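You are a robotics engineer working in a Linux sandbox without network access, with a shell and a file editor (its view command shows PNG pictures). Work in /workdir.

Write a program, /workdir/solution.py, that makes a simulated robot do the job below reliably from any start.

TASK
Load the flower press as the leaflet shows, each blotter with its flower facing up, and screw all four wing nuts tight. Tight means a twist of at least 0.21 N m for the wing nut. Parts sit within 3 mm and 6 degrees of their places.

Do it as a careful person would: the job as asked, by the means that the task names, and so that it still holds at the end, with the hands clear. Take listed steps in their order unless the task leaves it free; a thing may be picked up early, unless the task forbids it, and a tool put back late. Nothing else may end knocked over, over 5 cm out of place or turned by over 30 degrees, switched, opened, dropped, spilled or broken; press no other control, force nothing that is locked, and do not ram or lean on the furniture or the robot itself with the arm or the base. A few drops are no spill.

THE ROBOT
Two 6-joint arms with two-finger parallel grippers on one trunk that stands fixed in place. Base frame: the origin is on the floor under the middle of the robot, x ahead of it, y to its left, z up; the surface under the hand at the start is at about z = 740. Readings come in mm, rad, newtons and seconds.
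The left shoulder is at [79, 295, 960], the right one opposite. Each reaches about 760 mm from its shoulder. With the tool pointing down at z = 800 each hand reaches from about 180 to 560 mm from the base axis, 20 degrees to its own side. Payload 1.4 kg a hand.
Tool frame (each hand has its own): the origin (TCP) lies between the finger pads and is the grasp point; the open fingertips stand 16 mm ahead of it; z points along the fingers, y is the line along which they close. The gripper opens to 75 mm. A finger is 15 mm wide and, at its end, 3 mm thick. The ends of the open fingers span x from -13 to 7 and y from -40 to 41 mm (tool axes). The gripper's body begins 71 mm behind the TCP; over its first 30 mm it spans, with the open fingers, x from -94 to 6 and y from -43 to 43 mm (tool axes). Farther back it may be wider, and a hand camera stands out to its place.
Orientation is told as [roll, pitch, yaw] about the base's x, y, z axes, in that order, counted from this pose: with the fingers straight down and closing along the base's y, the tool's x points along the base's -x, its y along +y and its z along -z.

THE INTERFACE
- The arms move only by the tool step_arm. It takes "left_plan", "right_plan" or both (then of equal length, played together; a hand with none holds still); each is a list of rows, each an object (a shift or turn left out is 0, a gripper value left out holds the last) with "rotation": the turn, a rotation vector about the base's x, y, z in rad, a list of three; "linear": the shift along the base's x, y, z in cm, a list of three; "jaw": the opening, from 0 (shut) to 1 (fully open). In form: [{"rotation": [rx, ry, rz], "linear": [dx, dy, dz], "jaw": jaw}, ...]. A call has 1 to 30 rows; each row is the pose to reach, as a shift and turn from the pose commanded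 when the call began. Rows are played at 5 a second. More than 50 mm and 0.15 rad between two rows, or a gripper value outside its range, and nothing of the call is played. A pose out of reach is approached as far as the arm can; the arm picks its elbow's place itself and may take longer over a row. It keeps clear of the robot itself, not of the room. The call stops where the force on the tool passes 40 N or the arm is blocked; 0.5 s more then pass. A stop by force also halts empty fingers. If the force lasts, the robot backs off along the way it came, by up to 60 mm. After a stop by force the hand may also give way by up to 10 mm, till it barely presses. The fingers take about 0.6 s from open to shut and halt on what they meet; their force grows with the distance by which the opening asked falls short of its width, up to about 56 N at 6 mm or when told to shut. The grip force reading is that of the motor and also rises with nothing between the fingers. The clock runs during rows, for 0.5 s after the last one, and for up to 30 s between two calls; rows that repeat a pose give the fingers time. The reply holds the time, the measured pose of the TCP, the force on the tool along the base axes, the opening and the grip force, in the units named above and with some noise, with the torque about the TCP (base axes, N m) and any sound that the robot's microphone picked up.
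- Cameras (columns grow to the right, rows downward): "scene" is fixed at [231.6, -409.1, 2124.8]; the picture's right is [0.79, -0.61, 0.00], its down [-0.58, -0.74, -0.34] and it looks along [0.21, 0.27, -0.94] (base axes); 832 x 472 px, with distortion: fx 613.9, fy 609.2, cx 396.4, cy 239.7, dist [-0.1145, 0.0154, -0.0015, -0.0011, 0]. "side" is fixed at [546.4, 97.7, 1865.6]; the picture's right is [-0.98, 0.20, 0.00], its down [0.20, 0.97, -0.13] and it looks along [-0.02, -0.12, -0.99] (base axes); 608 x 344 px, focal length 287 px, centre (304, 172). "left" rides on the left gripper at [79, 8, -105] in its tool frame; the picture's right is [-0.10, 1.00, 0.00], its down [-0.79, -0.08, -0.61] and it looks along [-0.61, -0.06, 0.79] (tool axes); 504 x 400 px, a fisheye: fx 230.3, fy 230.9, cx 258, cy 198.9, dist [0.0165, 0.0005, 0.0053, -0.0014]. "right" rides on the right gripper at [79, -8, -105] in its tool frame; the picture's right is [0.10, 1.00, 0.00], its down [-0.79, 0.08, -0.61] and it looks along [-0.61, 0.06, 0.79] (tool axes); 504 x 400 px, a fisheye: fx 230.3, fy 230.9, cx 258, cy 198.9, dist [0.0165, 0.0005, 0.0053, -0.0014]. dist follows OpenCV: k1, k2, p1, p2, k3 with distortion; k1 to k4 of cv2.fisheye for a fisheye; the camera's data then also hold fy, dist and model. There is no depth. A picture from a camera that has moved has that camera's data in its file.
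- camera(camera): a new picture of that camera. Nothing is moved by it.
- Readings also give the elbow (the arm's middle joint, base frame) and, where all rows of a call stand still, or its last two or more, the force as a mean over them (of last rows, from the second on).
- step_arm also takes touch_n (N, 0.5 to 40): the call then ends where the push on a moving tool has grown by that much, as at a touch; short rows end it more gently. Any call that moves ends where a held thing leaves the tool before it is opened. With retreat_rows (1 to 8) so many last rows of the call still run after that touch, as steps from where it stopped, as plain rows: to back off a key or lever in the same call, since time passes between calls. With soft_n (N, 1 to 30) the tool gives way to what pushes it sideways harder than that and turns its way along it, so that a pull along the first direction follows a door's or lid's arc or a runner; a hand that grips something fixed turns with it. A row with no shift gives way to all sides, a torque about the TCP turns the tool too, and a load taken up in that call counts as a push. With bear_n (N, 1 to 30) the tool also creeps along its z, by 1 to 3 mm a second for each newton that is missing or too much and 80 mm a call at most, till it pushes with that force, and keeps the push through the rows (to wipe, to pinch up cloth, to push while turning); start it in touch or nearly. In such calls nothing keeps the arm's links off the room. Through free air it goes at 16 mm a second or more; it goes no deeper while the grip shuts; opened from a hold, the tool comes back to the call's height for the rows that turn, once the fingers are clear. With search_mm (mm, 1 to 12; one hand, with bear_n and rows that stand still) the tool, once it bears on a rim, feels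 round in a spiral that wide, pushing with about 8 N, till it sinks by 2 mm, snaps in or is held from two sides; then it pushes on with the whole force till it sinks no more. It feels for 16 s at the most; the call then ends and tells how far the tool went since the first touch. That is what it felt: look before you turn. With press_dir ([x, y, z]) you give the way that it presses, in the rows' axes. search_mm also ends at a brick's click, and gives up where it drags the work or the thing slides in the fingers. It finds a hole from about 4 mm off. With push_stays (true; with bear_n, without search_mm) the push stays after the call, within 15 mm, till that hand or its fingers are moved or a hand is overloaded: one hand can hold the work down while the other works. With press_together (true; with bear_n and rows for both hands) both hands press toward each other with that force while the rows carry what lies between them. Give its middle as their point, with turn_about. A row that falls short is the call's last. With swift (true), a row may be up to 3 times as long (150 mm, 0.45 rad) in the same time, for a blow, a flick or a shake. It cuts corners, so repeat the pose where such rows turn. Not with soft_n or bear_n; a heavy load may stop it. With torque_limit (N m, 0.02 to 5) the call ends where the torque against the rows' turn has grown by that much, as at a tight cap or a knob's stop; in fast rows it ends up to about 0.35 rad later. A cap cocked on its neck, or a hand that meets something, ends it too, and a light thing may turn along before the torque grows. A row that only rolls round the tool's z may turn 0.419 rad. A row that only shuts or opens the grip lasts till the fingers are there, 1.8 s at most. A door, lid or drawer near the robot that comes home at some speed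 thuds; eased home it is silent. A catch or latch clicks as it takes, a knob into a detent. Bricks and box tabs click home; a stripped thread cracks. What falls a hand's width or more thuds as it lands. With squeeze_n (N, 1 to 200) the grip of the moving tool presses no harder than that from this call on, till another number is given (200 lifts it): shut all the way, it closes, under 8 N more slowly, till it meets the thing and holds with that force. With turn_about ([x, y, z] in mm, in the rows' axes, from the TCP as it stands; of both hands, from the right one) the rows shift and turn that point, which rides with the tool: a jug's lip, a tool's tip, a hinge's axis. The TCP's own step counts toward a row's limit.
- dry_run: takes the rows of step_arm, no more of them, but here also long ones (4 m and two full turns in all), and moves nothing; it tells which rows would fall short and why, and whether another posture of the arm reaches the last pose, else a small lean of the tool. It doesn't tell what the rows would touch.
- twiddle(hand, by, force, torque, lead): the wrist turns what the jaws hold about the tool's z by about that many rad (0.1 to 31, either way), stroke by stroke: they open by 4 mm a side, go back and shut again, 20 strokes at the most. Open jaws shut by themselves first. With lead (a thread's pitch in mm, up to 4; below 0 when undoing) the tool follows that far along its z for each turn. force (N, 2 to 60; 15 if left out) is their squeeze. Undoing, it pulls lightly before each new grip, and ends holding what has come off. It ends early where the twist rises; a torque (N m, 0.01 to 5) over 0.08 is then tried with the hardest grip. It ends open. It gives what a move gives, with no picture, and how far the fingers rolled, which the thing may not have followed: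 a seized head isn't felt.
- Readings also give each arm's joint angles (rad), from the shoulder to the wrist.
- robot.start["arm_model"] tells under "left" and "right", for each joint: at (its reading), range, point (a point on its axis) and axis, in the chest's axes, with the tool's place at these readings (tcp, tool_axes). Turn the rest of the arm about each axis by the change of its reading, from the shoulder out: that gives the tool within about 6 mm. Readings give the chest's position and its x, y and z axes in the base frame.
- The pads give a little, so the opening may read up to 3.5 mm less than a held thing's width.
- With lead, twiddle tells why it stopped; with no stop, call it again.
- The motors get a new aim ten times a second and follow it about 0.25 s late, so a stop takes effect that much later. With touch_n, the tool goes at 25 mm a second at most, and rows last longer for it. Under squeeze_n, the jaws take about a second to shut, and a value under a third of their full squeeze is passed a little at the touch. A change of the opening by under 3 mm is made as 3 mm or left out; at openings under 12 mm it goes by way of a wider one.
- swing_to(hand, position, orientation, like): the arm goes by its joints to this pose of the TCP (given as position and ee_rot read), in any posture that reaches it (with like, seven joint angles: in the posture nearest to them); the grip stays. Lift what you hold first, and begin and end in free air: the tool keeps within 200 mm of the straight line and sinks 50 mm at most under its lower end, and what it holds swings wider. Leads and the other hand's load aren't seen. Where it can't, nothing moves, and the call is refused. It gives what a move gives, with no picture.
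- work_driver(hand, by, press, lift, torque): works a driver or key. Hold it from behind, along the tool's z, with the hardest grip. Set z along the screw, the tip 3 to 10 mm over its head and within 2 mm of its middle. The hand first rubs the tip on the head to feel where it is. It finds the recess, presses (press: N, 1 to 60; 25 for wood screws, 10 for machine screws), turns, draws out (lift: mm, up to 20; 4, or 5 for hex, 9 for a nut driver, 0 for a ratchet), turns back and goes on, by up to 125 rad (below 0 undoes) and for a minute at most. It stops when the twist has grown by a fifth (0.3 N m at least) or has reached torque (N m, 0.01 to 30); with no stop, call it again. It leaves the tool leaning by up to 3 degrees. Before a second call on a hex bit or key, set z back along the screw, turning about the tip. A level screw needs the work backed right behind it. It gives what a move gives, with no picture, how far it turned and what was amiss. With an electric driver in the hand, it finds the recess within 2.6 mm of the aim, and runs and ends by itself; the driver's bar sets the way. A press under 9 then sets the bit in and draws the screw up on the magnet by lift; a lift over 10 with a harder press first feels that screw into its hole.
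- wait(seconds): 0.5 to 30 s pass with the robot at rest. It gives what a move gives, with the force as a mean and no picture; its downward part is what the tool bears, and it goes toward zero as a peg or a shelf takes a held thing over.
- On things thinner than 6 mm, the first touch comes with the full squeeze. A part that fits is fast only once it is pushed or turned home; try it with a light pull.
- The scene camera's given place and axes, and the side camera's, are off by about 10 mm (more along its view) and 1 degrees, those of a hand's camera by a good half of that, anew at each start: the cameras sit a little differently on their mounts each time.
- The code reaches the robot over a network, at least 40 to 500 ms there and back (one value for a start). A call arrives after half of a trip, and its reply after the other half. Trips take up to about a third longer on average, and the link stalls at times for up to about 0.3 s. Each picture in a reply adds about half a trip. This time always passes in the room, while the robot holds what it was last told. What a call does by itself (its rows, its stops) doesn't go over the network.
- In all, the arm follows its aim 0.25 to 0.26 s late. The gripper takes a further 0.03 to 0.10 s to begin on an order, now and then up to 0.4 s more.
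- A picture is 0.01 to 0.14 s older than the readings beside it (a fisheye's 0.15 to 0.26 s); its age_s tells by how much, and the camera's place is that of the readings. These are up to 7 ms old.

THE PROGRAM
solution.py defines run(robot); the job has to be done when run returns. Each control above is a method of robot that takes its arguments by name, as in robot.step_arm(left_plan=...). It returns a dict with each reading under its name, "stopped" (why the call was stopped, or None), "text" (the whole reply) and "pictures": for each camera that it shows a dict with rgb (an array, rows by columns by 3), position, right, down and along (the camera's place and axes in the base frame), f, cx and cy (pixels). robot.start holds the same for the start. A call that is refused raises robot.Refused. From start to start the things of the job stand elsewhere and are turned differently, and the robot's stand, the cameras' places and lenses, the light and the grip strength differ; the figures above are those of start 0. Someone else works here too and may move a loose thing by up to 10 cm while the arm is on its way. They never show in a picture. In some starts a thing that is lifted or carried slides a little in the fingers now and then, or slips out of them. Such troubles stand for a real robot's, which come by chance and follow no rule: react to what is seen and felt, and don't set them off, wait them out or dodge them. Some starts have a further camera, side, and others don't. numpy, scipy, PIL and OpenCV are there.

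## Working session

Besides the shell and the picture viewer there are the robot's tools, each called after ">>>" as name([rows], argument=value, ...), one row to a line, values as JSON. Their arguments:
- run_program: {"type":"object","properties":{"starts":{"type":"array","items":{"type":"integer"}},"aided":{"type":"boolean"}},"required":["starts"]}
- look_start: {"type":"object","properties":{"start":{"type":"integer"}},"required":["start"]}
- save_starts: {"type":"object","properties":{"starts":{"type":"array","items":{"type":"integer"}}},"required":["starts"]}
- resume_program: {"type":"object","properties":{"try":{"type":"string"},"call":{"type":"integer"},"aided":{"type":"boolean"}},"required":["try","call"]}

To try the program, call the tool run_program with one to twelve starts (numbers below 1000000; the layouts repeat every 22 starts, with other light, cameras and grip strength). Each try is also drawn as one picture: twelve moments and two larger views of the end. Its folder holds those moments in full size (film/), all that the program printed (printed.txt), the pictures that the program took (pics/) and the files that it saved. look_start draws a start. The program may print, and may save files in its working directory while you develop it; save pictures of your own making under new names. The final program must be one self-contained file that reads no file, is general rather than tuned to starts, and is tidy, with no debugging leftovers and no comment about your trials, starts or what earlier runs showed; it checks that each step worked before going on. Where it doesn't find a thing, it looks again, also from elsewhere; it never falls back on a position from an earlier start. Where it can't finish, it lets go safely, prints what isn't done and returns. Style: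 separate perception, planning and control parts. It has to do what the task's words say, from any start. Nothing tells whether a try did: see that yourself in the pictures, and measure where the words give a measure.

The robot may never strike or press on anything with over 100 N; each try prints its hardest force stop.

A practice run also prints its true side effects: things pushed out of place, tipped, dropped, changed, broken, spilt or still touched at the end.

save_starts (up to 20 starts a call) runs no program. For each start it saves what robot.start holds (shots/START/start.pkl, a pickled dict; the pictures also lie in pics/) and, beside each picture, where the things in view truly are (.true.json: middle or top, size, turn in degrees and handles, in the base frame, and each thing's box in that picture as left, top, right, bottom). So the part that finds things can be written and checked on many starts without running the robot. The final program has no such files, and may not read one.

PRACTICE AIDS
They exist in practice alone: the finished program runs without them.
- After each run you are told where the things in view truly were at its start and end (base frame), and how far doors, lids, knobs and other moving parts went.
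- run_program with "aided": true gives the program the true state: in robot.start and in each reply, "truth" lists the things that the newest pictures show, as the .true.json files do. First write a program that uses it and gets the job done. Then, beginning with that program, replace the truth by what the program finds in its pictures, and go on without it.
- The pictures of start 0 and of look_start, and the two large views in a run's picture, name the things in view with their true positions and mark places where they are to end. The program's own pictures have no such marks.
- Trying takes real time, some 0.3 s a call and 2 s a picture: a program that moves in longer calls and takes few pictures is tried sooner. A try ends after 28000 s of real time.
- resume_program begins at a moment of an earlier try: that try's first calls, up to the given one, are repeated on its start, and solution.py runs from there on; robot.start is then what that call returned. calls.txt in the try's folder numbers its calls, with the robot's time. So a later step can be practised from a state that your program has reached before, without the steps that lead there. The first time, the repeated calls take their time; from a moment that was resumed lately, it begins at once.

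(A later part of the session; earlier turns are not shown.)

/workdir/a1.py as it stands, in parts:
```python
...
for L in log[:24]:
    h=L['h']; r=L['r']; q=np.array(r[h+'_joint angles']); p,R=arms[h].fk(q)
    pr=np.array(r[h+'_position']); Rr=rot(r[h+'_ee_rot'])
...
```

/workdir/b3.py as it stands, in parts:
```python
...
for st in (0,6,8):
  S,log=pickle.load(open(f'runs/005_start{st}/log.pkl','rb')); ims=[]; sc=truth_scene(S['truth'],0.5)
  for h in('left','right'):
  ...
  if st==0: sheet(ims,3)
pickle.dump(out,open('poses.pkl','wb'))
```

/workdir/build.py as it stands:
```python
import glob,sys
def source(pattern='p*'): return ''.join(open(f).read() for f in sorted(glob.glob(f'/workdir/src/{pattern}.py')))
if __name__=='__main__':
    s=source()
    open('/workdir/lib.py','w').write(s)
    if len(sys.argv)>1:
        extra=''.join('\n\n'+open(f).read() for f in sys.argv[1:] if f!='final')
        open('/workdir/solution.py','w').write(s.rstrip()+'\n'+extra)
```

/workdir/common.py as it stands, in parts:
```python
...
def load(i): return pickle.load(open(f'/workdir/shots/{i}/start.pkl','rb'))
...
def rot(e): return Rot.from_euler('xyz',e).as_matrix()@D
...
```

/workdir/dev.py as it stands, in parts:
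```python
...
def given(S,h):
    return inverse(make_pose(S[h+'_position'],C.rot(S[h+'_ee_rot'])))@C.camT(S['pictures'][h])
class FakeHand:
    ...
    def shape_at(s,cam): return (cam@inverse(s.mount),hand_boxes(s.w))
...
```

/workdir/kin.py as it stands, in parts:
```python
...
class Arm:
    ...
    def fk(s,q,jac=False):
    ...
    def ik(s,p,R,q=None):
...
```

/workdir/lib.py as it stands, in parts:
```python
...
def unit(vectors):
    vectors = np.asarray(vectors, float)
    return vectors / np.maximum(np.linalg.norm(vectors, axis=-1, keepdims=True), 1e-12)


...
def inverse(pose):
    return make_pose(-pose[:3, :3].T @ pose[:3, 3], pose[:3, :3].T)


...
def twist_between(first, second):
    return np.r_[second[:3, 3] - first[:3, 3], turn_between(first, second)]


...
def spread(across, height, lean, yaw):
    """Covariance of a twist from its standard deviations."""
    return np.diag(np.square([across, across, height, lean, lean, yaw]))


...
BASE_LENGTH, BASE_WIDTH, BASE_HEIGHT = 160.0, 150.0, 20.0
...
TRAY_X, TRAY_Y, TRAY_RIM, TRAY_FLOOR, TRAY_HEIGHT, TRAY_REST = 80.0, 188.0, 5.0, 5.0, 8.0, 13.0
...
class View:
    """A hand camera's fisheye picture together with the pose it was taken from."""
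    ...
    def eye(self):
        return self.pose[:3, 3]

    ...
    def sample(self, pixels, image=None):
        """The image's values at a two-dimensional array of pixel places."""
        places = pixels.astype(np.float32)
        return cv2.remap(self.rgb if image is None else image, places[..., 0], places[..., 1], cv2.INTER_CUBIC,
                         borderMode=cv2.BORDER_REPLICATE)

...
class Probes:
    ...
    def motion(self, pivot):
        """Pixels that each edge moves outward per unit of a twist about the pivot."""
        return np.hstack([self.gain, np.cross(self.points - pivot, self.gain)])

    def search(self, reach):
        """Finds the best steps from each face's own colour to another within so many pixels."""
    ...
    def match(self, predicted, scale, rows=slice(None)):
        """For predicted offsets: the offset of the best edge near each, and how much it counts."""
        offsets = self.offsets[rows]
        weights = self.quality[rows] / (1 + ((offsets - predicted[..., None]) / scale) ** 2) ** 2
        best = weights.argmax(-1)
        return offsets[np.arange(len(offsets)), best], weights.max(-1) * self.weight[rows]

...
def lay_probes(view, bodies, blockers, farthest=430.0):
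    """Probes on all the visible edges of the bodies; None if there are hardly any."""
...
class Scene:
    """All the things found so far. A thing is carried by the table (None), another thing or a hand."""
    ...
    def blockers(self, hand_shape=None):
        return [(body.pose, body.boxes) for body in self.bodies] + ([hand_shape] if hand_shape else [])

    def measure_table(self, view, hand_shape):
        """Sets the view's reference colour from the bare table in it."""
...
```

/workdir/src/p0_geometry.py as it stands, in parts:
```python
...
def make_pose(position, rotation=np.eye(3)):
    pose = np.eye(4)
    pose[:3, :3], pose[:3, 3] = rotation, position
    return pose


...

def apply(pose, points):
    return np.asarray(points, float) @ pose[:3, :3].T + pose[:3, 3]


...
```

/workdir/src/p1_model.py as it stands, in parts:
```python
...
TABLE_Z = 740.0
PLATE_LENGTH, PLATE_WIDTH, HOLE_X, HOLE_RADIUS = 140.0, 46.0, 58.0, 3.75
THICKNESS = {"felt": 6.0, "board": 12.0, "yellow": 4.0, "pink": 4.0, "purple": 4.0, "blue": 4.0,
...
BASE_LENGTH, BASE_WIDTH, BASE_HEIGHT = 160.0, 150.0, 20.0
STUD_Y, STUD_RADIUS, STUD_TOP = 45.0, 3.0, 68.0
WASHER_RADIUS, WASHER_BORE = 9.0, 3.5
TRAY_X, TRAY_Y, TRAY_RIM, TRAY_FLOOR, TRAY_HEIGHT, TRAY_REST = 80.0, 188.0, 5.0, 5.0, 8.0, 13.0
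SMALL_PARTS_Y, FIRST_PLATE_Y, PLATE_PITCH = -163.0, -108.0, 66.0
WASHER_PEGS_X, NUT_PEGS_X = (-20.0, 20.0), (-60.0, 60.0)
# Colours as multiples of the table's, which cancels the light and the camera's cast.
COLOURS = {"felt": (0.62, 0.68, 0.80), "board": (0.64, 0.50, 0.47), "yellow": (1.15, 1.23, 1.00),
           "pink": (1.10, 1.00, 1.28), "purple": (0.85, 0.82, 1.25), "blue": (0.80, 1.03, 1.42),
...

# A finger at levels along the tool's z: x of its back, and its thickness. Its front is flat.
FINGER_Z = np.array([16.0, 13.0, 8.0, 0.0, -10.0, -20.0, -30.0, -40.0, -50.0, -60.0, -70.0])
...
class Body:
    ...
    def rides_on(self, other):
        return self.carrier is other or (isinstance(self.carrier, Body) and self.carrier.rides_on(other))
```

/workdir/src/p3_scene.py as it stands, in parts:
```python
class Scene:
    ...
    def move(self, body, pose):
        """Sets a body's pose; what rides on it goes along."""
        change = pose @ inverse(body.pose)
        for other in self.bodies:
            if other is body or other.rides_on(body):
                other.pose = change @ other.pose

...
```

View /workdir/v/a.png

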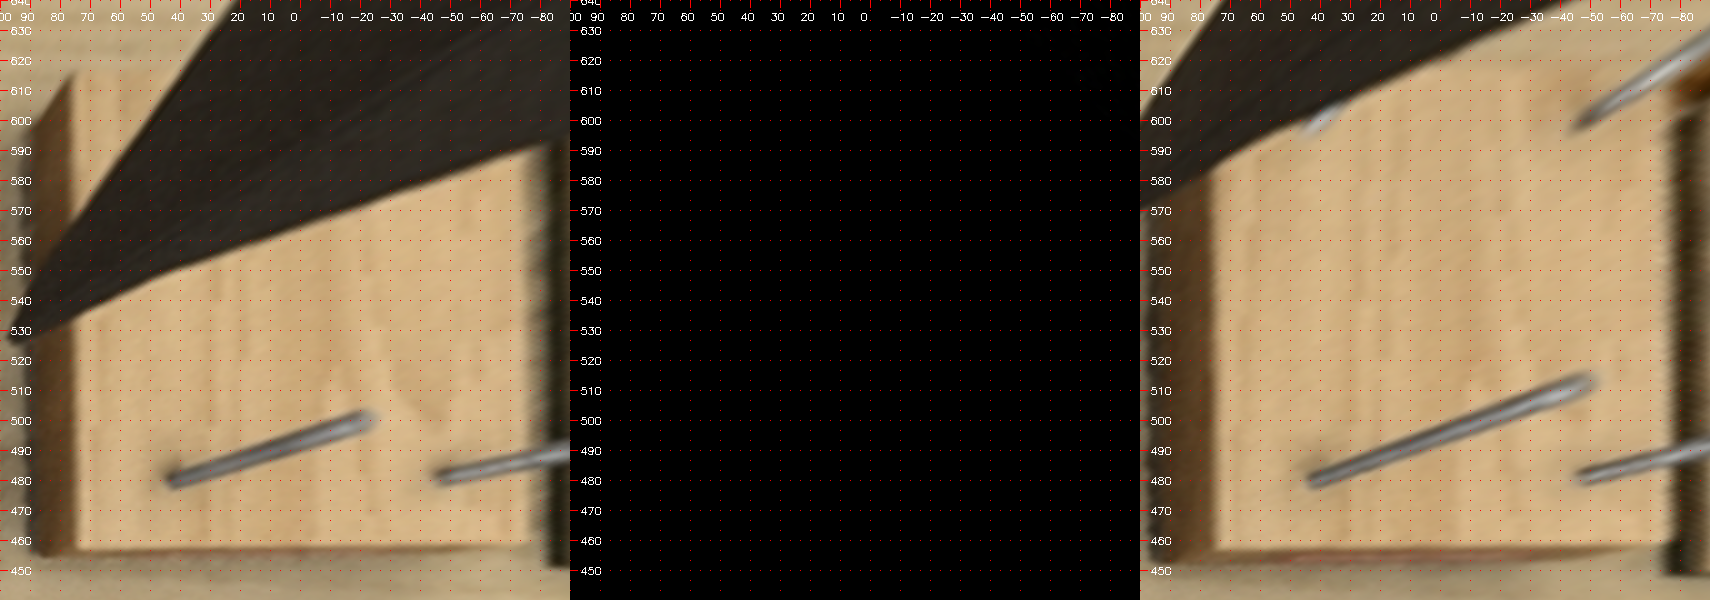

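```bash
cd /workdir; python3 - <<'E'
s=open('src/p3_scene.py').read()
s=s.replace("other.pose = change @ other.pose","other.pose = squared_up(change @ other.pose)")
open('src/p3_scene.py','w').write(s)
s=open('src/p0_geometry.py').read()
s=s.replace('''def apply(pose''','''def squared_up(pose):
    """The pose with rounding errors taken out of its rotation."""
    left, _, right = np.linalg.svd(pose[:3, :3])
    return make_pose(pose[:3, 3], left @ right)


def apply(pose''')
open('src/p0_geometry.py','w').write(s)
E
python3 build.py; OMP_NUM_THREADS=1 python3 b3.py
```

```text
0 [-1.66 -1.31  2.18 -1.67 -0.83  1.39] 0.77 747 [0.7  0.78 0.47 0.08 0.13 0.15] 0.22
6 [-2.56  1.37  1.6  -1.31  0.63  1.65] 0.73 917 [0.49 0.46 0.57 0.06 0.16 0.08] 0.24
12 [-2.87 -0.99  1.65 -1.75 -0.31  1.41] 0.8 918 [0.52 0.74 0.65 0.09 0.15 0.1 ] 0.25
18 [-2.2  -0.21  0.63 -1.2  -0.21  1.85] 0.75 603 [0.84 0.79 1.02 0.09 0.24 0.11] 0.18
24 [-1.32  0.91  1.74 -1.56 -0.42  1.67] 0.72 699 [0.73 0.42 0.26 0.07 0.17 0.07] 0.2
30 [-0.56  2.    3.73 -1.14  0.33  1.96] 0.75 643 [0.94 0.6  0.7  0.09 0.24 0.08] 0.19
36 [-1.29  0.53  3.25 -1.43 -1.02  1.65] 0.6 741 [0.56 0.71 0.7  0.09 0.18 0.12] 0.19
42 [-2.39  0.77  0.96 -1.69 -0.16  1.44] 0.81 831 [0.33 0.29 0.28 0.05 0.1  0.06] 0.22
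48 [-1.95  2.11  1.42 -1.68 -0.17  1.64] 0.75 836 [0.68 0.4  0.42 0.07 0.17 0.07] 0.21
54 [-2.59  1.97  1.39 -1.41  0.6   1.79] 0.77 754 [0.71 0.56 0.7  0.09 0.2  0.07] 0.2
0 left [0.6  0.6  0.61 0.63 0.72 0.76]
60 [-0.27 -1.09  2.23 -0.73 -0.03  1.12] 0.81 410 [0.95 0.59 0.75 0.13 0.26 0.13] 0.13
66 [-0.12 -0.25  1.78 -0.71 -0.36  1.09] 0.8 722 [0.51 0.67 0.64 0.08 0.16 0.09] 0.19
72 [ 0.97 -1.36  1.48 -0.54 -0.44  1.01] 0.82 759 [0.55 0.54 0.52 0.09 0.15 0.07] 0.22
78 [-1.46 -2.54  1.74 -1.05 -0.28  0.66] 0.79 1024 [0.36 0.42 0.42 0.05 0.11 0.07] 0.28
84 [-0.86 -1.87  1.21 -1.03 -0.51  0.9 ] 0.77 1068 [0.47 0.43 0.5  0.05 0.14 0.06] 0.27
90 [-0.46  0.63  3.66 -0.37  0.16  1.05] 0.83 491 [0.55 0.8  0.72 0.16 0.17 0.12] 0.15
96 [-0.96  0.59  2.07 -0.65 -0.17  1.09] 0.79 772 [0.47 0.54 0.53 0.07 0.14 0.08] 0.2
102 [ 0.79 -2.6   1.12 -0.67 -0.38  1.07] 0.78 1074 [0.65 0.4  0.45 0.05 0.16 0.06] 0.29
108 [-1.23 -1.62  1.17 -0.67  0.03  0.77] 0.73 718 [0.59 0.29 0.24 0.05 0.14 0.08] 0.19
114 [-1.01 -3.23  2.28 -0.88 -0.42  0.81] 0.79 926 [0.51 0.41 0.51 0.06 0.15 0.06] 0.24
0 right [0.66 0.66 0.71 0.71 0.75 0.78]
6 left [0.62 0.64 0.65 0.66 0.73 0.76]
6 right [0.61 0.65 0.66 0.66 0.71 0.74]
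8 left [0.64 0.64 0.65 0.65 0.74 0.78]
8 right [0.62 0.7  0.72 0.73 0.75 0.78]
```

View /workdir/v/a.png

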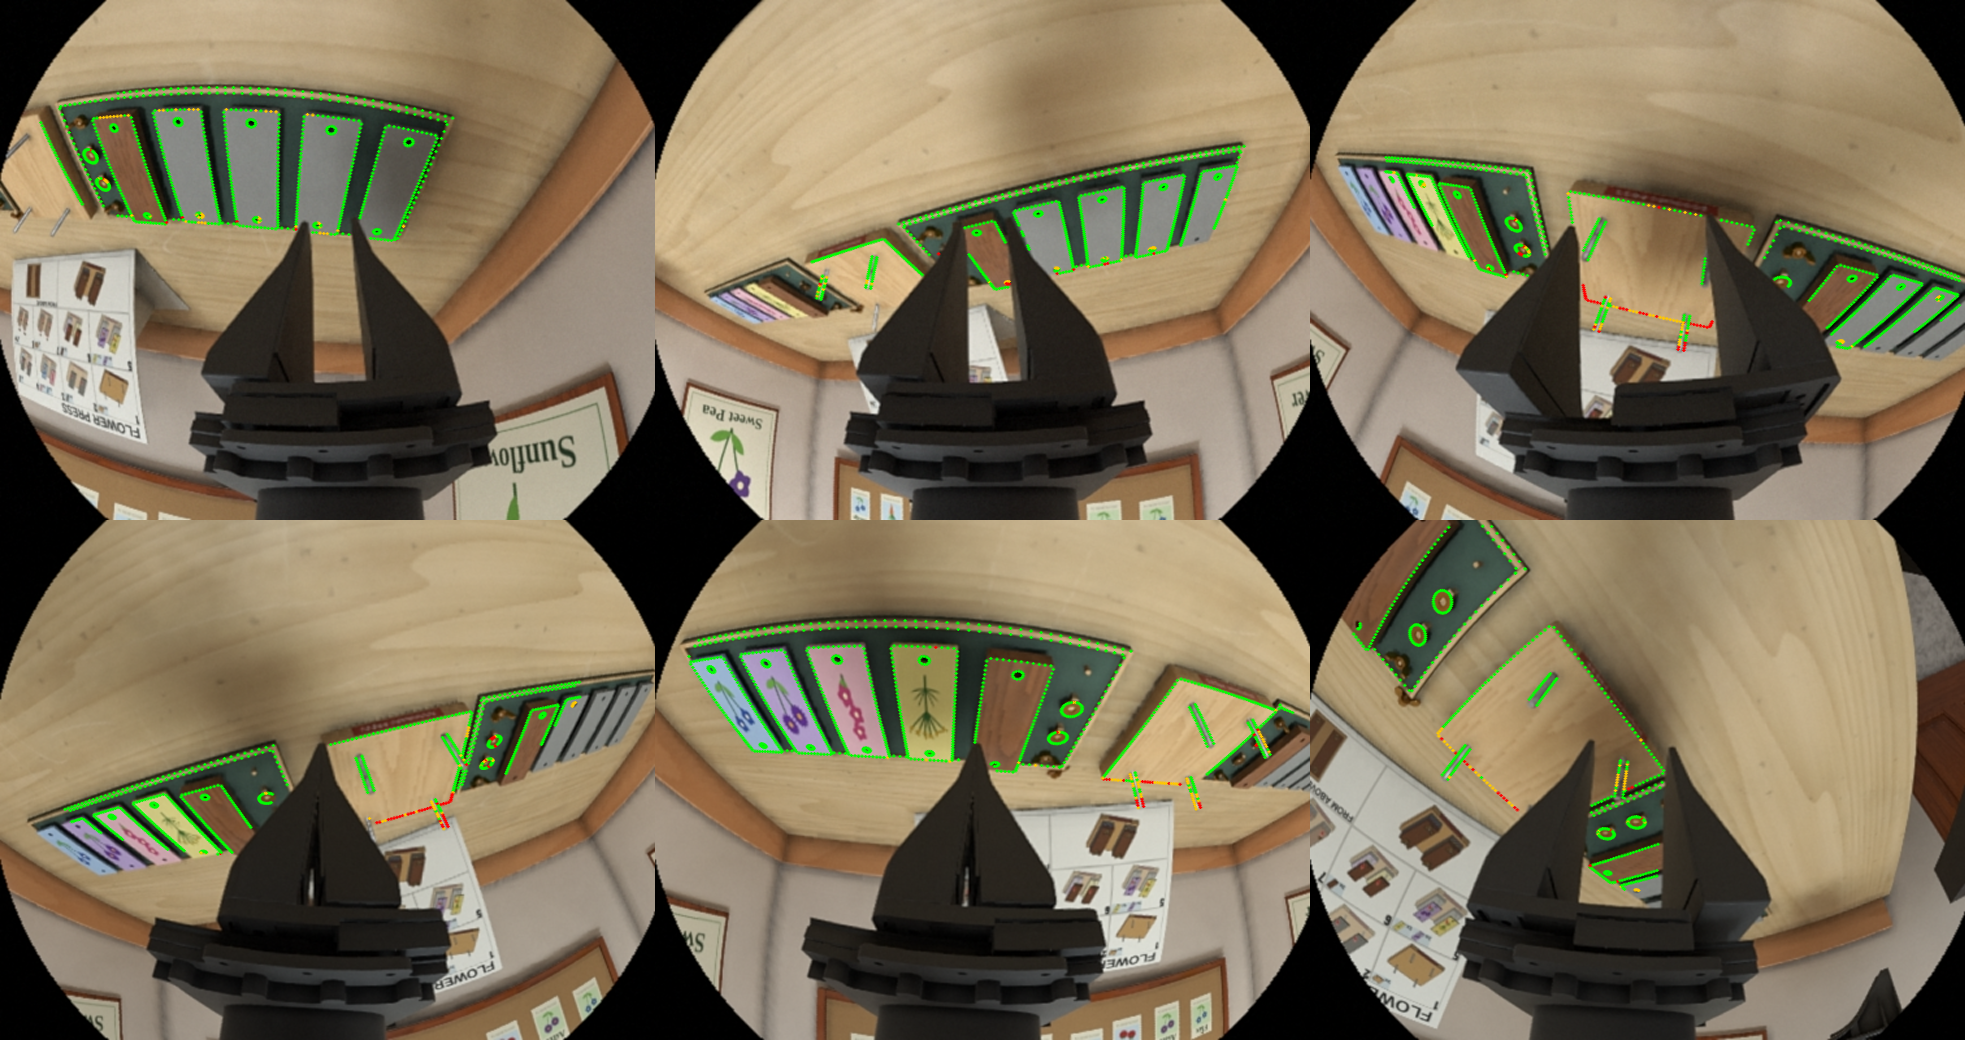

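```bash
cd /workdir; cat > b4.py <<'E'
from dev import *
out=pickle.load(open('poses.pkl','rb'))
names=['baseH','baseX','baseY','studX','studY','studR','trayXi','trayXo','trayY+i','trayY-i','trayY+o','trayY-o','trayZ','plateX','plateY','holeR','washR','washZ','bias']
n=len(names); Hs=np.eye(n)*0.1; b=np.zeros(n); cols={}
for st in (0,6,8):
  S,log=pickle.load(open(f'runs/005_start{st}/log.pkl','rb')); sc=out[st]
  for h in('left','right'):
    m,m0,_,rec=out[st,h]
    for k,pose,c,sup,r,cmd in rec:
        v=View(log[k]['pic'],pose); hand=FakeHand(m,r[h+'_width']); sc.measure_table(v,hand.shape_at(pose))
        p=lay_probes(v,sc.bodies,sc.blockers(hand.shape_at(pose)),300).search(5); t,w=p.match(np.zeros(len(p.points)),1.5)
        G=np.zeros((len(t),n)); top=[b_ for b_ in sc.bodies if b_.carrier is None]; Jb=[]
        for i,body in enumerate(sc.bodies):
            mk=p.owners==i
            if not mk.any(): continue
            L=apply(inverse(body.pose),p.points[mk]); g=p.gain[mk]@body.pose[:3,:3]; sx,sy=np.sign(L[:,0]),np.sign(L[:,1]); F={}
            if body.kind=='base':
                s=p.colours[mk]=='steel'; ex=np.abs(L[:,0])>BASE_LENGTH/2-.1
                F=dict(baseH=g[:,2]*~s,baseX=g[:,0]*sx*~s*ex,baseY=g[:,1]*sy*~s*~ex,studX=g[:,0]*sx*s,studY=g[:,1]*sy*s,studR=np.linalg.norm(g,axis=1)*s)
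            elif body.kind=='tray':
                xi=abs(abs(L[:,0])-TRAY_X)<.01; xo=abs(abs(L[:,0])-TRAY_X-TRAY_RIM)<.01; yi=abs(abs(L[:,1])-TRAY_Y)<.01; yo=abs(abs(L[:,1])-TRAY_Y-TRAY_RIM)<.01
                F={'trayXi':g[:,0]*sx*xi,'trayXo':g[:,0]*sx*xo,'trayY+i':g[:,1]*yi*(sy>0),'trayY-i':-g[:,1]*yi*(sy<0),'trayY+o':g[:,1]*yo*(sy>0),'trayY-o':-g[:,1]*yo*(sy<0),'trayZ':g[:,2]}
            elif body.kind=='washer': F=dict(washR=(g[:,:2]*unit(L[:,:2])).sum(1),washZ=g[:,2])
            else:
                ex=abs(abs(L[:,0])-70)<.01; ey=abs(abs(L[:,1])-23)<.01; F=dict(holeR=(g[:,:2]*unit(L[:,:2]-np.c_[sx*58,0*sx])).sum(1)*~ex*~ey)
            for a,val in F.items(): G[mk,names.index(a)]=val
            for name in set(p.colours[mk]):
                q=mk&(p.colours==name)&(w>0.3)
                if q.sum()>5: cols.setdefault((name,body.kind),[]).append(np.median(v.sample((p.pixels[q]-p.across[q]*2)[None])[0],0)/v.table_colour)
        G[:,-1]=1
        J=np.hstack([-p.motion(v.eye)]+[(p.motion(b_.position)*np.array([o is b_ or o.rides_on(b_) for o in sc.bodies])[p.owners][:,None])[:,[0,1,5]] for b_ in top])
        A=J.T*w@J+np.diag(np.r_[[1e-3]*3,[10]*3,[1,1,1e4]*3]); Ai=np.linalg.inv(A); X=G.T*w@J
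        Hs+=G.T*w@G-X@Ai@X.T; b+=G.T@(w*t)-X@Ai@(J.T@(w*t))
d=np.linalg.solve(Hs,b)
for a,x,s in zip(names,d,np.sqrt(np.diag(np.linalg.inv(Hs)))): print(a,round(x,2),round(s,2),end=' | ')
print()
for k,v in cols.items(): print(k,np.median(v,0),np.std(np.log(v).mean(1)).round(2),np.std(np.log(v)-np.log(v).mean(1)[:,None],0))
E
OMP_NUM_THREADS=1 python3 b4.py
```

```text
Traceback (most recent call last):
  File "/workdir/b4.py", line 11, in <module>
    p=lay_probes(v,sc.bodies,sc.blockers(hand.shape_at(pose)),300).search(5); t,w=p.match(np.zeros(len(p.points)),1.5)
      ^^^^^^^^^^^^^^^^^^^^^^^^^^^^^^^^^^^^^^^^^^^^^^^^^^^^^^^^^^^^^^^^^^^
AttributeError: 'NoneType' object has no attribute 'search'
```

```bash
cd /workdir; sed -i 's/p=lay_probes(v,sc.bodies,sc.blockers(hand.shape_at(pose)),300).search(5); t/p=lay_probes(v,sc.bodies,sc.blockers(hand.shape_at(pose)),300)\n        if p is None: continue\n        p.search(5); t/' b4.py; OMP_NUM_THREADS=1 python3 b4.py
```

```text
baseH 0.12 0.12 | baseX -0.2 0.08 | baseY -0.43 0.06 | studX 0.14 0.07 | studY -0.73 0.04 | studR -0.16 0.02 | trayXi 0.25 0.02 | trayXo 0.11 0.03 | trayY+i -0.59 0.07 | trayY-i 0.3 0.04 | trayY+o 0.0 3.16 | trayY-o 0.11 0.13 | trayZ 0.67 0.04 | plateX 0.0 3.16 | plateY 0.0 3.16 | holeR -0.13 0.01 | washR -0.02 0.02 | washZ -0.16 0.05 | bias 0.11 0.01 | 
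('wood', 'tray') [0.96 0.93 0.92] 0.13 [0.02 0.01 0.02]
('board', 'board') [0.67 0.54 0.51] 0.18 [0.03 0.01 0.04]
('felt', 'felt') [0.7  0.8  1.02] 0.17 [0.02 0.   0.02]
('washer', 'washer') [0.72 0.56 0.3 ] 0.12 [0.04 0.02 0.05]
('wood', 'base') [1.12 1.08 1.06] 0.15 [0.02 0.   0.02]
('steel', 'base') [0.66 0.72 0.89] 0.13 [0.03 0.01 0.03]
('yellow', 'yellow') [1.06 1.13 0.96] 0.21 [0.03 0.01 0.04]
('pink', 'pink') [1.03 0.94 1.31] 0.15 [0.02 0.   0.02]
('purple', 'purple') [0.86 0.86 1.47] 0.13 [0.02 0.01 0.01]
('blue', 'blue') [0.78 1.04 1.57] 0.1 [0.01 0.   0.01]
```

```bash
cd /workdir; python3 - <<'E'
s=open('src/p1_model.py').read()
s=s.replace("STUD_TOP = 45.0, 3.0","STUD_TOP = 44.0, 2.9").replace("80.0, 188.0, 5.0, 5.0, 8.0","80.0, 187.5, 5.0, 5.0, 9.0").replace("-163.0, -108.0","-162.5, -107.5").replace("58.0, 3.75","58.0, 3.6")
i=s.index('COLOURS = {'); j=s.index('# A finger at')
s=s[:i]+'''COLOURS = {"felt": (0.70, 0.80, 1.02), "board": (0.67, 0.54, 0.51), "yellow": (1.10, 1.17, 0.99),
           "pink": (1.05, 0.96, 1.33), "purple": (0.86, 0.86, 1.47), "blue": (0.78, 1.04, 1.57),
           "wood": (1.05, 1.01, 0.99), "lining": (0.27, 0.38, 0.42), "steel": (0.66, 0.72, 0.89),
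           "washer": (0.72, 0.56, 0.30), "finger": (0.22, 0.24, 0.27)}

'''+s[j:]
open('src/p1_model.py','w').write(s)
E
python3 build.py; OMP_NUM_THREADS=1 python3 b3.py | tail -5;  OMP_NUM_THREADS=1 python3 b4.py | head -1
cat > b5.py <<'E'
from dev import *
from kin import Arm
out=pickle.load(open('poses.pkl','rb')); idx=[0,1,3,4,5,6]
for st in (0,6,8):
  for h in('left','right'):
    m,m0,am,rec=out[st,h]; A=Arm(am,np.array([0,0,960.])); rows=[]; qp=None; last=np.zeros(6)
    for k,pose,c,sup,r,cmd in rec:
        tool=make_pose(r[h+'_position'],C.rot(r[h+'_ee_rot'])); q,_=A.ik(tool[:3,3],tool[:3,:3],r[h+'_joint angles']); p,R,J,P=A.fk(q,True)
        qc,_=A.ik(*cmd,q); lag=(qc-q)[idx]
        if qp is not None: last=np.clip(last+(q-qp)[idx]/0.003,-1,1)
        qp=q
        cam=tool@m; Jc=J.copy(); Jc[:3]+=np.cross(J[3:].T,cam[:3,3]-p).T
        e=twist_between(cam,pose)
        # gravity torques
        masses=[(1.3,1,(P[1]+P[2])/2),(1.0,2,(P[2]+P[3])/2),(0.4,3,P[4]),(0.4,4,P[5]),(0.6,5,P[5]+R[:,2]*50)]
        tau=np.array([sum(mm*9.81e-3*np.cross(x-P[j],[0,0,-1])@J[3:,j] for mm,l,x in masses if l>=j) for j in range(6)])
        mountJ=np.zeros((6,6)); mountJ[:3,:3]=R; mountJ[3:,3:]=R
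        rootJ=np.eye(6); rootJ[:3,3:]=np.cross(np.eye(3),cam[:3,3]-P[0]).T
        rows.append(dict(e=e,c=c,off=Jc*0.02,grav=Jc*tau*0.005,back=Jc*last*0.003,lag=Jc*lag*0.3,mount=mountJ*[1,1,1,.005,.005,.005],root=rootJ*[1,1,1,.003,.003,.003],sinq=np.hstack([Jc*np.sin(q[idx]),Jc*np.cos(q[idx])])*0.005,tau=tau))
    for feats in (['off','mount'],['off','mount','grav'],['off','mount','grav','back'],['off','mount','grav','lag'],['off','mount','grav','back','root'],['off','mount','grav','back','sinq']):
        F=[np.hstack([r[f] for f in feats]) for r in rows]; W=[np.linalg.inv(r['c']*.5+spread(.2,.2,.0007,.0007)) for r in rows]
        x=np.linalg.solve(sum(f.T@w@f for f,w in zip(F,W))+np.eye(F[0].shape[1]),sum(f.T@w@r['e'] for f,w,r in zip(F,W,rows)))
        res=np.array([r['e']-f@x for f,r in zip(F,rows)]); chi=np.mean([a@w@a for a,w in zip(res,W)])
        print(st,h,feats[2:],res.std(0)*[1,1,1,57,57,57],round(chi,1))
        if feats[-1]=='back': print('      ',x.reshape(-1,6)[[0,2,3]].ravel()*np.repeat([20,5,3],6),x[6:12])
E
OMP_NUM_THREADS=1 python3 b5.py
```

```text
0 right [0.69 0.73 0.75 0.78 0.83 0.84]
6 left [0.78 0.79 0.8  0.8  0.82 0.84]
6 right [0.66 0.73 0.73 0.75 0.8  0.82]
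8 left [0.74 0.78 0.79 0.8  0.82 0.84]
8 right [0.7  0.75 0.78 0.78 0.84 0.86]
baseH 0.32 0.12 | baseX -0.2 0.08 | baseY -0.59 0.06 | studX 0.15 0.07 | studY 0.01 0.04 | studR -0.08 0.02 | trayXi 0.18 0.02 | trayXo 0.05 0.03 | trayY+i 0.2 0.06 | trayY-i 0.19 0.04 | trayY+o 0.0 3.16 | trayY-o -0.04 0.12 | trayZ -0.13 0.03 | plateX 0.0 3.16 | plateY 0.0 3.16 | holeR -0.01 0.01 | washR -0.01 0.02 | washZ -0.19 0.04 | bias 0.1 0.01 | 
0 left [] [0.98 1.12 0.87 0.13 0.16 0.1 ] 46.8
0 left ['grav'] [1.04 0.91 0.7  0.07 0.16 0.1 ] 32.4
0 left ['grav', 'back'] [0.98 0.89 0.71 0.07 0.15 0.09] 29.3
       [ -6.32 -34.07   5.35  -0.92 -16.82  25.36   0.     2.08   0.41   8.55  -0.19   0.    -1.04   0.05   0.35   0.07   0.    -0.5 ] [ 1.    0.98  2.51  0.56 -1.07 -0.84]
0 left ['grav', 'lag'] [1.04 0.81 0.68 0.08 0.16 0.1 ] 29.0
0 left ['grav', 'back', 'root'] [0.31 0.56 0.39 0.06 0.08 0.09] 8.7
0 left ['grav', 'back', 'sinq'] [0.72 0.67 0.68 0.08 0.14 0.11] 18.5
0 right [] [0.54 0.83 0.63 0.15 0.16 0.11] 25.2
0 right ['grav'] [0.54 0.82 0.6  0.15 0.16 0.11] 24.2
0 right ['grav', 'back'] [0.47 0.7  0.56 0.15 0.14 0.08] 16.2
       [  2.07  -4.88  -0.53  -1.05   8.51 -13.07   0.     0.57   0.6    5.06   4.42   0.    -1.64  -0.22   0.17   0.09  -0.77  -0.34] [-0.02  0.73 -2.06  0.78 -1.19 -0.6 ]
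0 right ['grav', 'lag'] [0.57 0.76 0.54 0.15 0.16 0.1 ] 21.6
0 right ['grav', 'back', 'root'] [0.4  0.61 0.46 0.08 0.13 0.08] 9.3
0 right ['grav', 'back', 'sinq'] [0.5  0.64 0.54 0.15 0.14 0.07] 14.3
6 left [] [0.52 0.9  0.68 0.22 0.13 0.11] 35.7
6 left ['grav'] [0.46 0.81 0.57 0.22 0.08 0.11] 31.9
6 left ['grav', 'back'] [0.4  0.75 0.56 0.21 0.08 0.1 ] 27.0
       [  9.15 -14.71   3.35  -9.53  28.86  13.64   0.     1.04   0.53   5.34   1.05   0.    -1.14  -0.17  -0.05   0.16  -0.71  -0.96] [ 0.67 -0.08 -1.48  0.02 -1.36 -0.11]
6 left ['grav', 'lag'] [0.44 0.72 0.57 0.22 0.08 0.11] 29.4
6 left ['grav', 'back', 'root'] [0.41 0.57 0.47 0.06 0.09 0.09] 11.3
6 left ['grav', 'back', 'sinq'] [0.42 0.68 0.5  0.21 0.09 0.09] 25.3
6 right [] [1.04 1.2  0.99 0.3  0.21 0.15] 57.1
6 right ['grav'] [1.05 1.18 0.92 0.3  0.22 0.14] 54.5
6 right ['grav', 'back'] [0.99 1.16 0.84 0.28 0.21 0.13] 44.3
       [ -3.33 -20.13  17.37 -13.97 -20.16 -85.4    0.     1.43  -1.69   7.94   3.39  -0.    -1.74  -0.53  -0.01   0.18  -1.62  -0.12] [ 0.47  0.86 -1.69  1.32 -1.62 -1.62]
6 right ['grav', 'lag'] [1.05 1.1  0.89 0.3  0.23 0.14] 49.3
6 right ['grav', 'back', 'root'] [0.51 0.67 0.44 0.08 0.15 0.11] 12.1
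6 right ['grav', 'back', 'sinq'] [0.9  1.07 0.87 0.28 0.21 0.1 ] 40.5
8 left [] [1.48 4.85 2.17 0.22 0.26 0.12] 410.0
8 left ['grav'] [1.39 5.02 1.71 0.22 0.35 0.13] 358.8
8 left ['grav', 'back'] [1.47 4.51 1.6  0.29 0.36 0.17] 274.1
       [ -24.24   81.87 -135.2   105.57  -31.98  -40.56    0.     -3.39   13.04   -4.24    8.31    0.     -4.11   -0.16    0.42   -0.07   -6.27   -1.57] [-4.09  0.17  0.35 -0.98 -0.35  0.31]
8 left ['grav', 'lag'] [1.39 4.86 1.68 0.21 0.36 0.19] 315.9
8 left ['grav', 'back', 'root'] [1.01 0.74 0.76 0.08 0.13 0.1 ] 20.3
8 left ['grav', 'back', 'sinq'] [1.37 3.01 1.75 0.23 0.35 0.49] 138.4
8 right [] [0.84 0.89 0.88 0.27 0.21 0.15] 56.6
8 right ['grav'] [0.86 0.88 0.83 0.27 0.2  0.15] 55.2
8 right ['grav', 'back'] [0.68 0.74 0.71 0.25 0.17 0.1 ] 35.1
       [  3.42  -3.48  -4.74  -6.36  10.88 -44.78   0.     0.29   1.74   3.87   8.08   0.    -2.52  -0.16   0.57   0.4   -2.42  -0.22] [-0.19  0.88 -2.41  0.94 -1.12 -1.15]
8 right ['grav', 'lag'] [0.86 0.79 0.81 0.25 0.2  0.12] 43.8
8 right ['grav', 'back', 'root'] [0.46 0.68 0.49 0.09 0.13 0.09] 10.1
8 right ['grav', 'back', 'sinq'] [0.63 0.82 0.67 0.25 0.16 0.1 ] 31.0
```

```bash
cd /workdir; python3 - <<'E'
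s=open('b5.py').read()
s=s.replace("root=rootJ*[1,1,1,.003,.003,.003]","root=rootJ*[5,5,5,.01,.01,.01],sg=Jc*np.tanh(tau/0.05)*0.003,links=np.hstack([np.vstack([np.array([J[3:,j],unit(np.cross(J[3:,j],P[min(j+1,5)]-P[j]+1e-3)),unit(np.cross(J[3:,j],np.cross(J[3:,j],P[min(j+1,5)]-P[j]+1e-3)))]).T,np.zeros((3,3))]) for j in (1,2)])*1.0")
i=s.index("    for feats in"); j=s.index("        F=[np")
s=s[:i]+"    for feats in (['off','mount','grav','back','root'],['off','mount','grav','back','root','lag'],['off','mount','grav','back','root','sg'],['off','mount','grav','back','root','sinq'],['off','mount','grav','back','root','links']):\n"+s[j:]
s=s.replace("if feats[-1]=='back'","if feats[-1]=='root'").replace("x[6:12])","x[6:12],x[24:30]*[5,5,5,10,10,10])").replace("print(st,h,feats[2:]","print(st,h,feats[4:]")
open('b5.py','w').write(s)
E
OMP_NUM_THREADS=1 python3 b5.py
```

```text
0 left ['root'] [0.31 0.56 0.39 0.06 0.08 0.09] 8.6
       [ -3.9   -6.35  -2.33  -5.67 -22.41  28.86   0.     0.84  -0.09   7.17   1.45  -0.    -1.22  -0.32   0.13   0.2   -0.01  -0.5 ] [-0.03  0.17 -1.24  0.16 -0.71 -0.46] [-2.53  3.17 -1.6   3.18 -4.8   0.98]
0 left ['root', 'lag'] [0.32 0.49 0.38 0.06 0.08 0.09] 8.0
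0 left ['root', 'sg'] [0.31 0.56 0.38 0.06 0.08 0.09] 8.4
0 left ['root', 'sinq'] [0.3  0.54 0.37 0.06 0.08 0.08] 8.1
0 left ['root', 'links'] [0.3  0.55 0.36 0.06 0.08 0.09] 8.5
0 right ['root'] [0.41 0.61 0.46 0.08 0.13 0.08] 9.3
       [ -0.1   12.41  -7.85  -0.2    8.13 -15.66   0.     0.22   1.02   3.16   3.49  -0.    -1.56  -0.15   0.19   0.03  -0.26  -0.37] [-0.47  0.35 -3.42  0.51 -0.76 -0.4 ] [ -1.25   1.27  -2.01   0.65 -12.19  -0.02]
0 right ['root', 'lag'] [0.4  0.59 0.43 0.08 0.12 0.07] 8.3
0 right ['root', 'sg'] [0.41 0.6  0.46 0.08 0.12 0.08] 9.1
0 right ['root', 'sinq'] [0.36 0.55 0.44 0.08 0.12 0.06] 7.3
0 right ['root', 'links'] [0.35 0.58 0.44 0.08 0.11 0.08] 8.4
6 left ['root'] [0.42 0.58 0.47 0.06 0.1  0.09] 11.2
       [  6.37  14.95 -11.78 -14.73  28.08  12.49   0.     0.34   2.61   5.23  -0.45   0.    -1.28  -0.33   0.     0.31   0.21  -0.76] [ 0.13  0.04 -0.65  0.22 -0.82 -0.18] [ -2.1   -0.03   1.47  -3.38 -17.39  -1.59]
6 left ['root', 'lag'] [0.41 0.54 0.46 0.06 0.1  0.09] 10.5
6 left ['root', 'sg'] [0.42 0.58 0.47 0.06 0.1  0.09] 11.2
6 left ['root', 'sinq'] [0.4  0.56 0.43 0.06 0.09 0.08] 10.2
6 left ['root', 'links'] [0.4  0.57 0.41 0.06 0.08 0.1 ] 10.5
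6 right ['root'] [0.5  0.67 0.45 0.08 0.15 0.11] 12.0
       [ -7.42  29.64 -11.76 -15.31 -22.56 -91.61   0.     0.13   1.53   2.17   1.18  -0.    -1.6   -0.36   0.08  -0.22  -0.46  -0.28] [-0.76  0.12 -3.67  0.8  -0.69 -1.19] [ -3.99   2.92  -1.62  -0.46 -27.79  -1.86]
6 right ['root', 'lag'] [0.51 0.63 0.45 0.08 0.15 0.11] 11.1
6 right ['root', 'sg'] [0.5  0.67 0.45 0.08 0.14 0.11] 11.9
6 right ['root', 'sinq'] [0.51 0.63 0.46 0.08 0.14 0.1 ] 11.3
6 right ['root', 'links'] [0.5  0.64 0.44 0.08 0.14 0.11] 11.2
8 left ['root'] [0.98 0.65 0.81 0.07 0.14 0.1 ] 19.4
       [ -6.81 -14.22 -17.59 108.1  -23.55 -28.19   0.     1.54   0.25   8.43   0.57   0.    -2.29  -0.26   0.45   0.42  -0.13  -0.85] [-0.11  0.74 -1.32  0.87 -0.72 -0.1 ] [ 18.32   0.64 -13.29  -1.23 -14.9    1.7 ]
8 left ['root', 'lag'] [0.96 0.6  0.78 0.07 0.14 0.09] 17.7
8 left ['root', 'sg'] [0.98 0.64 0.79 0.07 0.13 0.1 ] 19.1
8 left ['root', 'sinq'] [0.93 0.58 0.71 0.08 0.14 0.09] 15.3
8 left ['root', 'links'] [0.82 0.64 0.63 0.08 0.12 0.1 ] 16.1
8 right ['root'] [0.47 0.67 0.49 0.09 0.13 0.09] 10.1
       [  0.2   12.9   -4.45  -6.05  10.84 -48.82   0.     0.3    1.89   3.9    2.13  -0.    -2.07  -0.14   0.39   0.2   -0.71  -0.45] [-0.42  0.38 -2.37  0.57 -0.62 -0.86] [  0.36   2.24  -2.16   2.54 -22.15   0.05]
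8 right ['root', 'lag'] [0.48 0.67 0.49 0.09 0.13 0.09] 9.9
8 right ['root', 'sg'] [0.47 0.67 0.49 0.09 0.13 0.09] 9.9
8 right ['root', 'sinq'] [0.45 0.66 0.46 0.09 0.12 0.09] 9.3
8 right ['root', 'links'] [0.41 0.66 0.47 0.09 0.12 0.09] 9.6
```

```bash
cd /workdir
cat > solution.py <<'E'
import sys; sys.path.insert(0,'/workdir')
import numpy as np, pickle
from kin import *
D=np.diag([-1,1,-1.])
def rot(e): return Rot.from_euler('xyz',e).as_matrix()@D
def run(robot):
    S=robot.start; h='left'
    A=Arm(S['arm_model'][h],np.array([0,0,960.]))
    cmd=[np.array(S[h+'_position']),rot(S[h+'_ee_rot'])]
    log=[]
    def go(p,R,tag,n=None,hold=0,**kw):
        p0,R0=cmd; w=Rot.from_matrix(R@R0.T).as_rotvec(); d=p-p0
        n=n or int(max(1,np.ceil(np.linalg.norm(d)/30),np.ceil(np.linalg.norm(w)/0.14)))
        rows=[{'linear':(d*i/n/10).tolist(),'rotation':(w*i/n).tolist()} for i in list(range(1,n+1))+[n]*hold]
        r=robot.step_arm(**{h+'_plan':rows},**kw); cmd[:]=[p,R]
        r.pop('pictures'); log.append((tag,p,R,r)); return r
    p=np.array([360,60,840.]); go(p,D,'to')
    for i in range(3): go(p,D,'hold')
    q0,_=A.ik(p,D)
    for k in list(range(1,13))+list(range(11,-13,-1))+list(range(-11,1)):
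        go(*A.fk(q0+k*np.array([1,2.5,0,-2.5,2,1.5,1.5])*1e-3),'ramp')
    rng=np.random.default_rng(0)
    for t in range(6):
        tgt=p+rng.normal(size=3)*[20,20,10]; c=tgt.copy(); Rc=D
        for i in range(6):
            r=go(c.copy(),Rc,('int',tgt,i)); c+=tgt-np.array(r[h+'_position']); Rc=D@rot(r[h+'_ee_rot']).T@Rc
    for n in (1,3,10):
        for s in (1,-1,1,-1): go(cmd[0]+[0,0,s*30],D,('z',n),n=n)
    for s in (1,-1): 
        go(cmd[0]+[0,0,s*30],D,('touch',),n=3,touch_n=10)
    pickle.dump((S,log),open('log.pkl','wb'))
E
cat > b6.py <<'E'
from dev import *
from kin import Arm
import sys
for d in sys.argv[1:]:
  S,log=pickle.load(open(f'runs/{d}/log.pkl','rb')); h='left'; A=Arm(S['arm_model'][h],np.array([0,0,960.])); idx=[0,1,3,4,5,6]; q0=None
  for k,(tag,p,R,r) in enumerate(log):
    pr=np.array(r[h+'_position']); Rr=C.rot(r[h+'_ee_rot']); q,_=A.ik(pr,Rr,r[h+'_joint angles']); qc,_=A.ik(p,R,q)
    if q0 is None: q0=qc
    if tag[0]=='int':
        print((pr-tag[1]).round(1),end='\n' if tag[2]==5 else '')
    elif tag!='ramp' or k%2==0: print(tag,((q-q0)[idx]*1e3).round(0),((qc-q)[idx]*1e3).round(1),(pr-p).round(1),r[h+'_force'],r['clock'])
E
```

```text
(no output)
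```

>>> run_program(starts=[6,8])

```text
start 6: the program ran to its end; ended at 93 s after 102 calls; force stops 0; side effects: none; picture: runs/006_start6/film.png
truly, at the start (base frame, mm): press base middle [551.0, -10.0, 774.0], turned -95.0 degrees; felt pad middle [545.0, 445.0, 756.0], turned -88.0 degrees; pink flower blotter middle [538.0, -331.0, 755.0], turned -90.0 degrees; felt pad middle [547.0, 379.0, 756.0], turned -88.0 degrees; yellow flower blotter middle [538.0, -265.0, 755.0], turned -90.0 degrees; press board middle [553.0, 181.0, 759.0], turned -88.0 degrees; felt pad middle [549.0, 313.0, 756.0], turned -88.0 degrees; blue flower blotter middle [538.0, -463.0, 755.0], turned -90.0 degrees; felt pad middle [551.0, 247.0, 756.0], turned -88.0 degrees; purple flower blotter middle [538.0, -397.0, 755.0], turned -90.0 degrees; press board middle [538.0, -199.0, 759.0], turned -90.0 degrees; brass washer middle [534.0, 125.0, 754.0], turned -88.0 degrees; brass washer middle [574.0, 126.0, 754.0], turned -88.0 degrees; brass washer middle [518.0, -144.0, 754.0], turned -90.0 degrees; brass washer middle [558.0, -144.0, 754.0], turned -90.0 degrees; wing nut middle [494.0, 124.0, 753.0], turned -88.0 degrees
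truly, at the end (base frame, mm): press base middle [551.0, -10.0, 774.0], turned -95.0 degrees; felt pad middle [545.0, 445.0, 756.0], turned -88.0 degrees; pink flower blotter middle [538.0, -331.0, 755.0], turned -90.0 degrees; felt pad middle [547.0, 379.0, 756.0], turned -88.0 degrees; yellow flower blotter middle [538.0, -265.0, 755.0], turned -90.0 degrees; press board middle [553.0, 181.0, 759.0], turned -88.0 degrees; felt pad middle [549.0, 313.0, 756.0], turned -88.0 degrees; blue flower blotter middle [538.0, -463.0, 755.0], turned -90.0 degrees; felt pad middle [551.0, 247.0, 756.0], turned -88.0 degrees; purple flower blotter middle [538.0, -397.0, 755.0], turned -90.0 degrees; press board middle [538.0, -199.0, 759.0], turned -90.0 degrees; brass washer middle [534.0, 125.0, 754.0], turned -88.0 degrees; brass washer middle [574.0, 126.0, 754.0], turned -88.0 degrees; brass washer middle [518.0, -144.0, 754.0], turned -90.0 degrees; brass washer middle [558.0, -144.0, 754.0], turned -90.0 degrees; wing nut middle [494.0, 124.0, 753.0], turned -88.0 degrees

start 8: the program ran to its end; ended at 96 s after 102 calls; force stops 0; side effects: none; picture: runs/006_start8/film.png
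truly, at the start (base frame, mm): press base middle [528.0, 2.0, 774.0], turned -90.0 degrees; felt pad middle [538.0, 443.0, 756.0], turned -90.0 degrees; pink flower blotter middle [547.0, -332.0, 755.0], turned -98.0 degrees; felt pad middle [538.0, 377.0, 756.0], turned -90.0 degrees; yellow flower blotter middle [556.0, -267.0, 755.0], turned -98.0 degrees; press board middle [538.0, 179.0, 759.0], turned -90.0 degrees; felt pad middle [538.0, 311.0, 756.0], turned -90.0 degrees; blue flower blotter middle [529.0, -463.0, 755.0], turned -98.0 degrees; felt pad middle [538.0, 245.0, 756.0], turned -90.0 degrees; purple flower blotter middle [538.0, -397.0, 755.0], turned -98.0 degrees; press board middle [564.0, -201.0, 759.0], turned -98.0 degrees; brass washer middle [518.0, 124.0, 754.0], turned -90.0 degrees; brass washer middle [558.0, 124.0, 754.0], turned -90.0 degrees; brass washer middle [552.0, -144.0, 754.0], turned -98.0 degrees; brass washer middle [592.0, -149.0, 754.0], turned -98.0 degrees; wing nut middle [478.0, 124.0, 753.0], turned -90.0 degrees
truly, at the end (base frame, mm): press base middle [528.0, 2.0, 774.0], turned -90.0 degrees; felt pad middle [538.0, 443.0, 756.0], turned -90.0 degrees; pink flower blotter middle [547.0, -332.0, 755.0], turned -98.0 degrees; felt pad middle [538.0, 377.0, 756.0], turned -90.0 degrees; yellow flower blotter middle [556.0, -267.0, 755.0], turned -98.0 degrees; press board middle [538.0, 179.0, 759.0], turned -90.0 degrees; felt pad middle [538.0, 311.0, 756.0], turned -90.0 degrees; blue flower blotter middle [529.0, -463.0, 755.0], turned -98.0 degrees; felt pad middle [538.0, 245.0, 756.0], turned -90.0 degrees; purple flower blotter middle [538.0, -397.0, 755.0], turned -98.0 degrees; press board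 middle [564.0, -201.0, 759.0], turned -98.0 degrees; brass washer middle [558.0, 124.0, 754.0], turned -90.0 degrees; brass washer middle [552.0, -144.0, 754.0], turned -98.0 degrees; brass washer middle [592.0, -149.0, 754.0], turned -98.0 degrees; wing nut middle [478.0, 124.0, 753.0], turned -90.0 degrees; wing nut middle [598.0, 124.0, 753.0], turned -90.0 degrees
```

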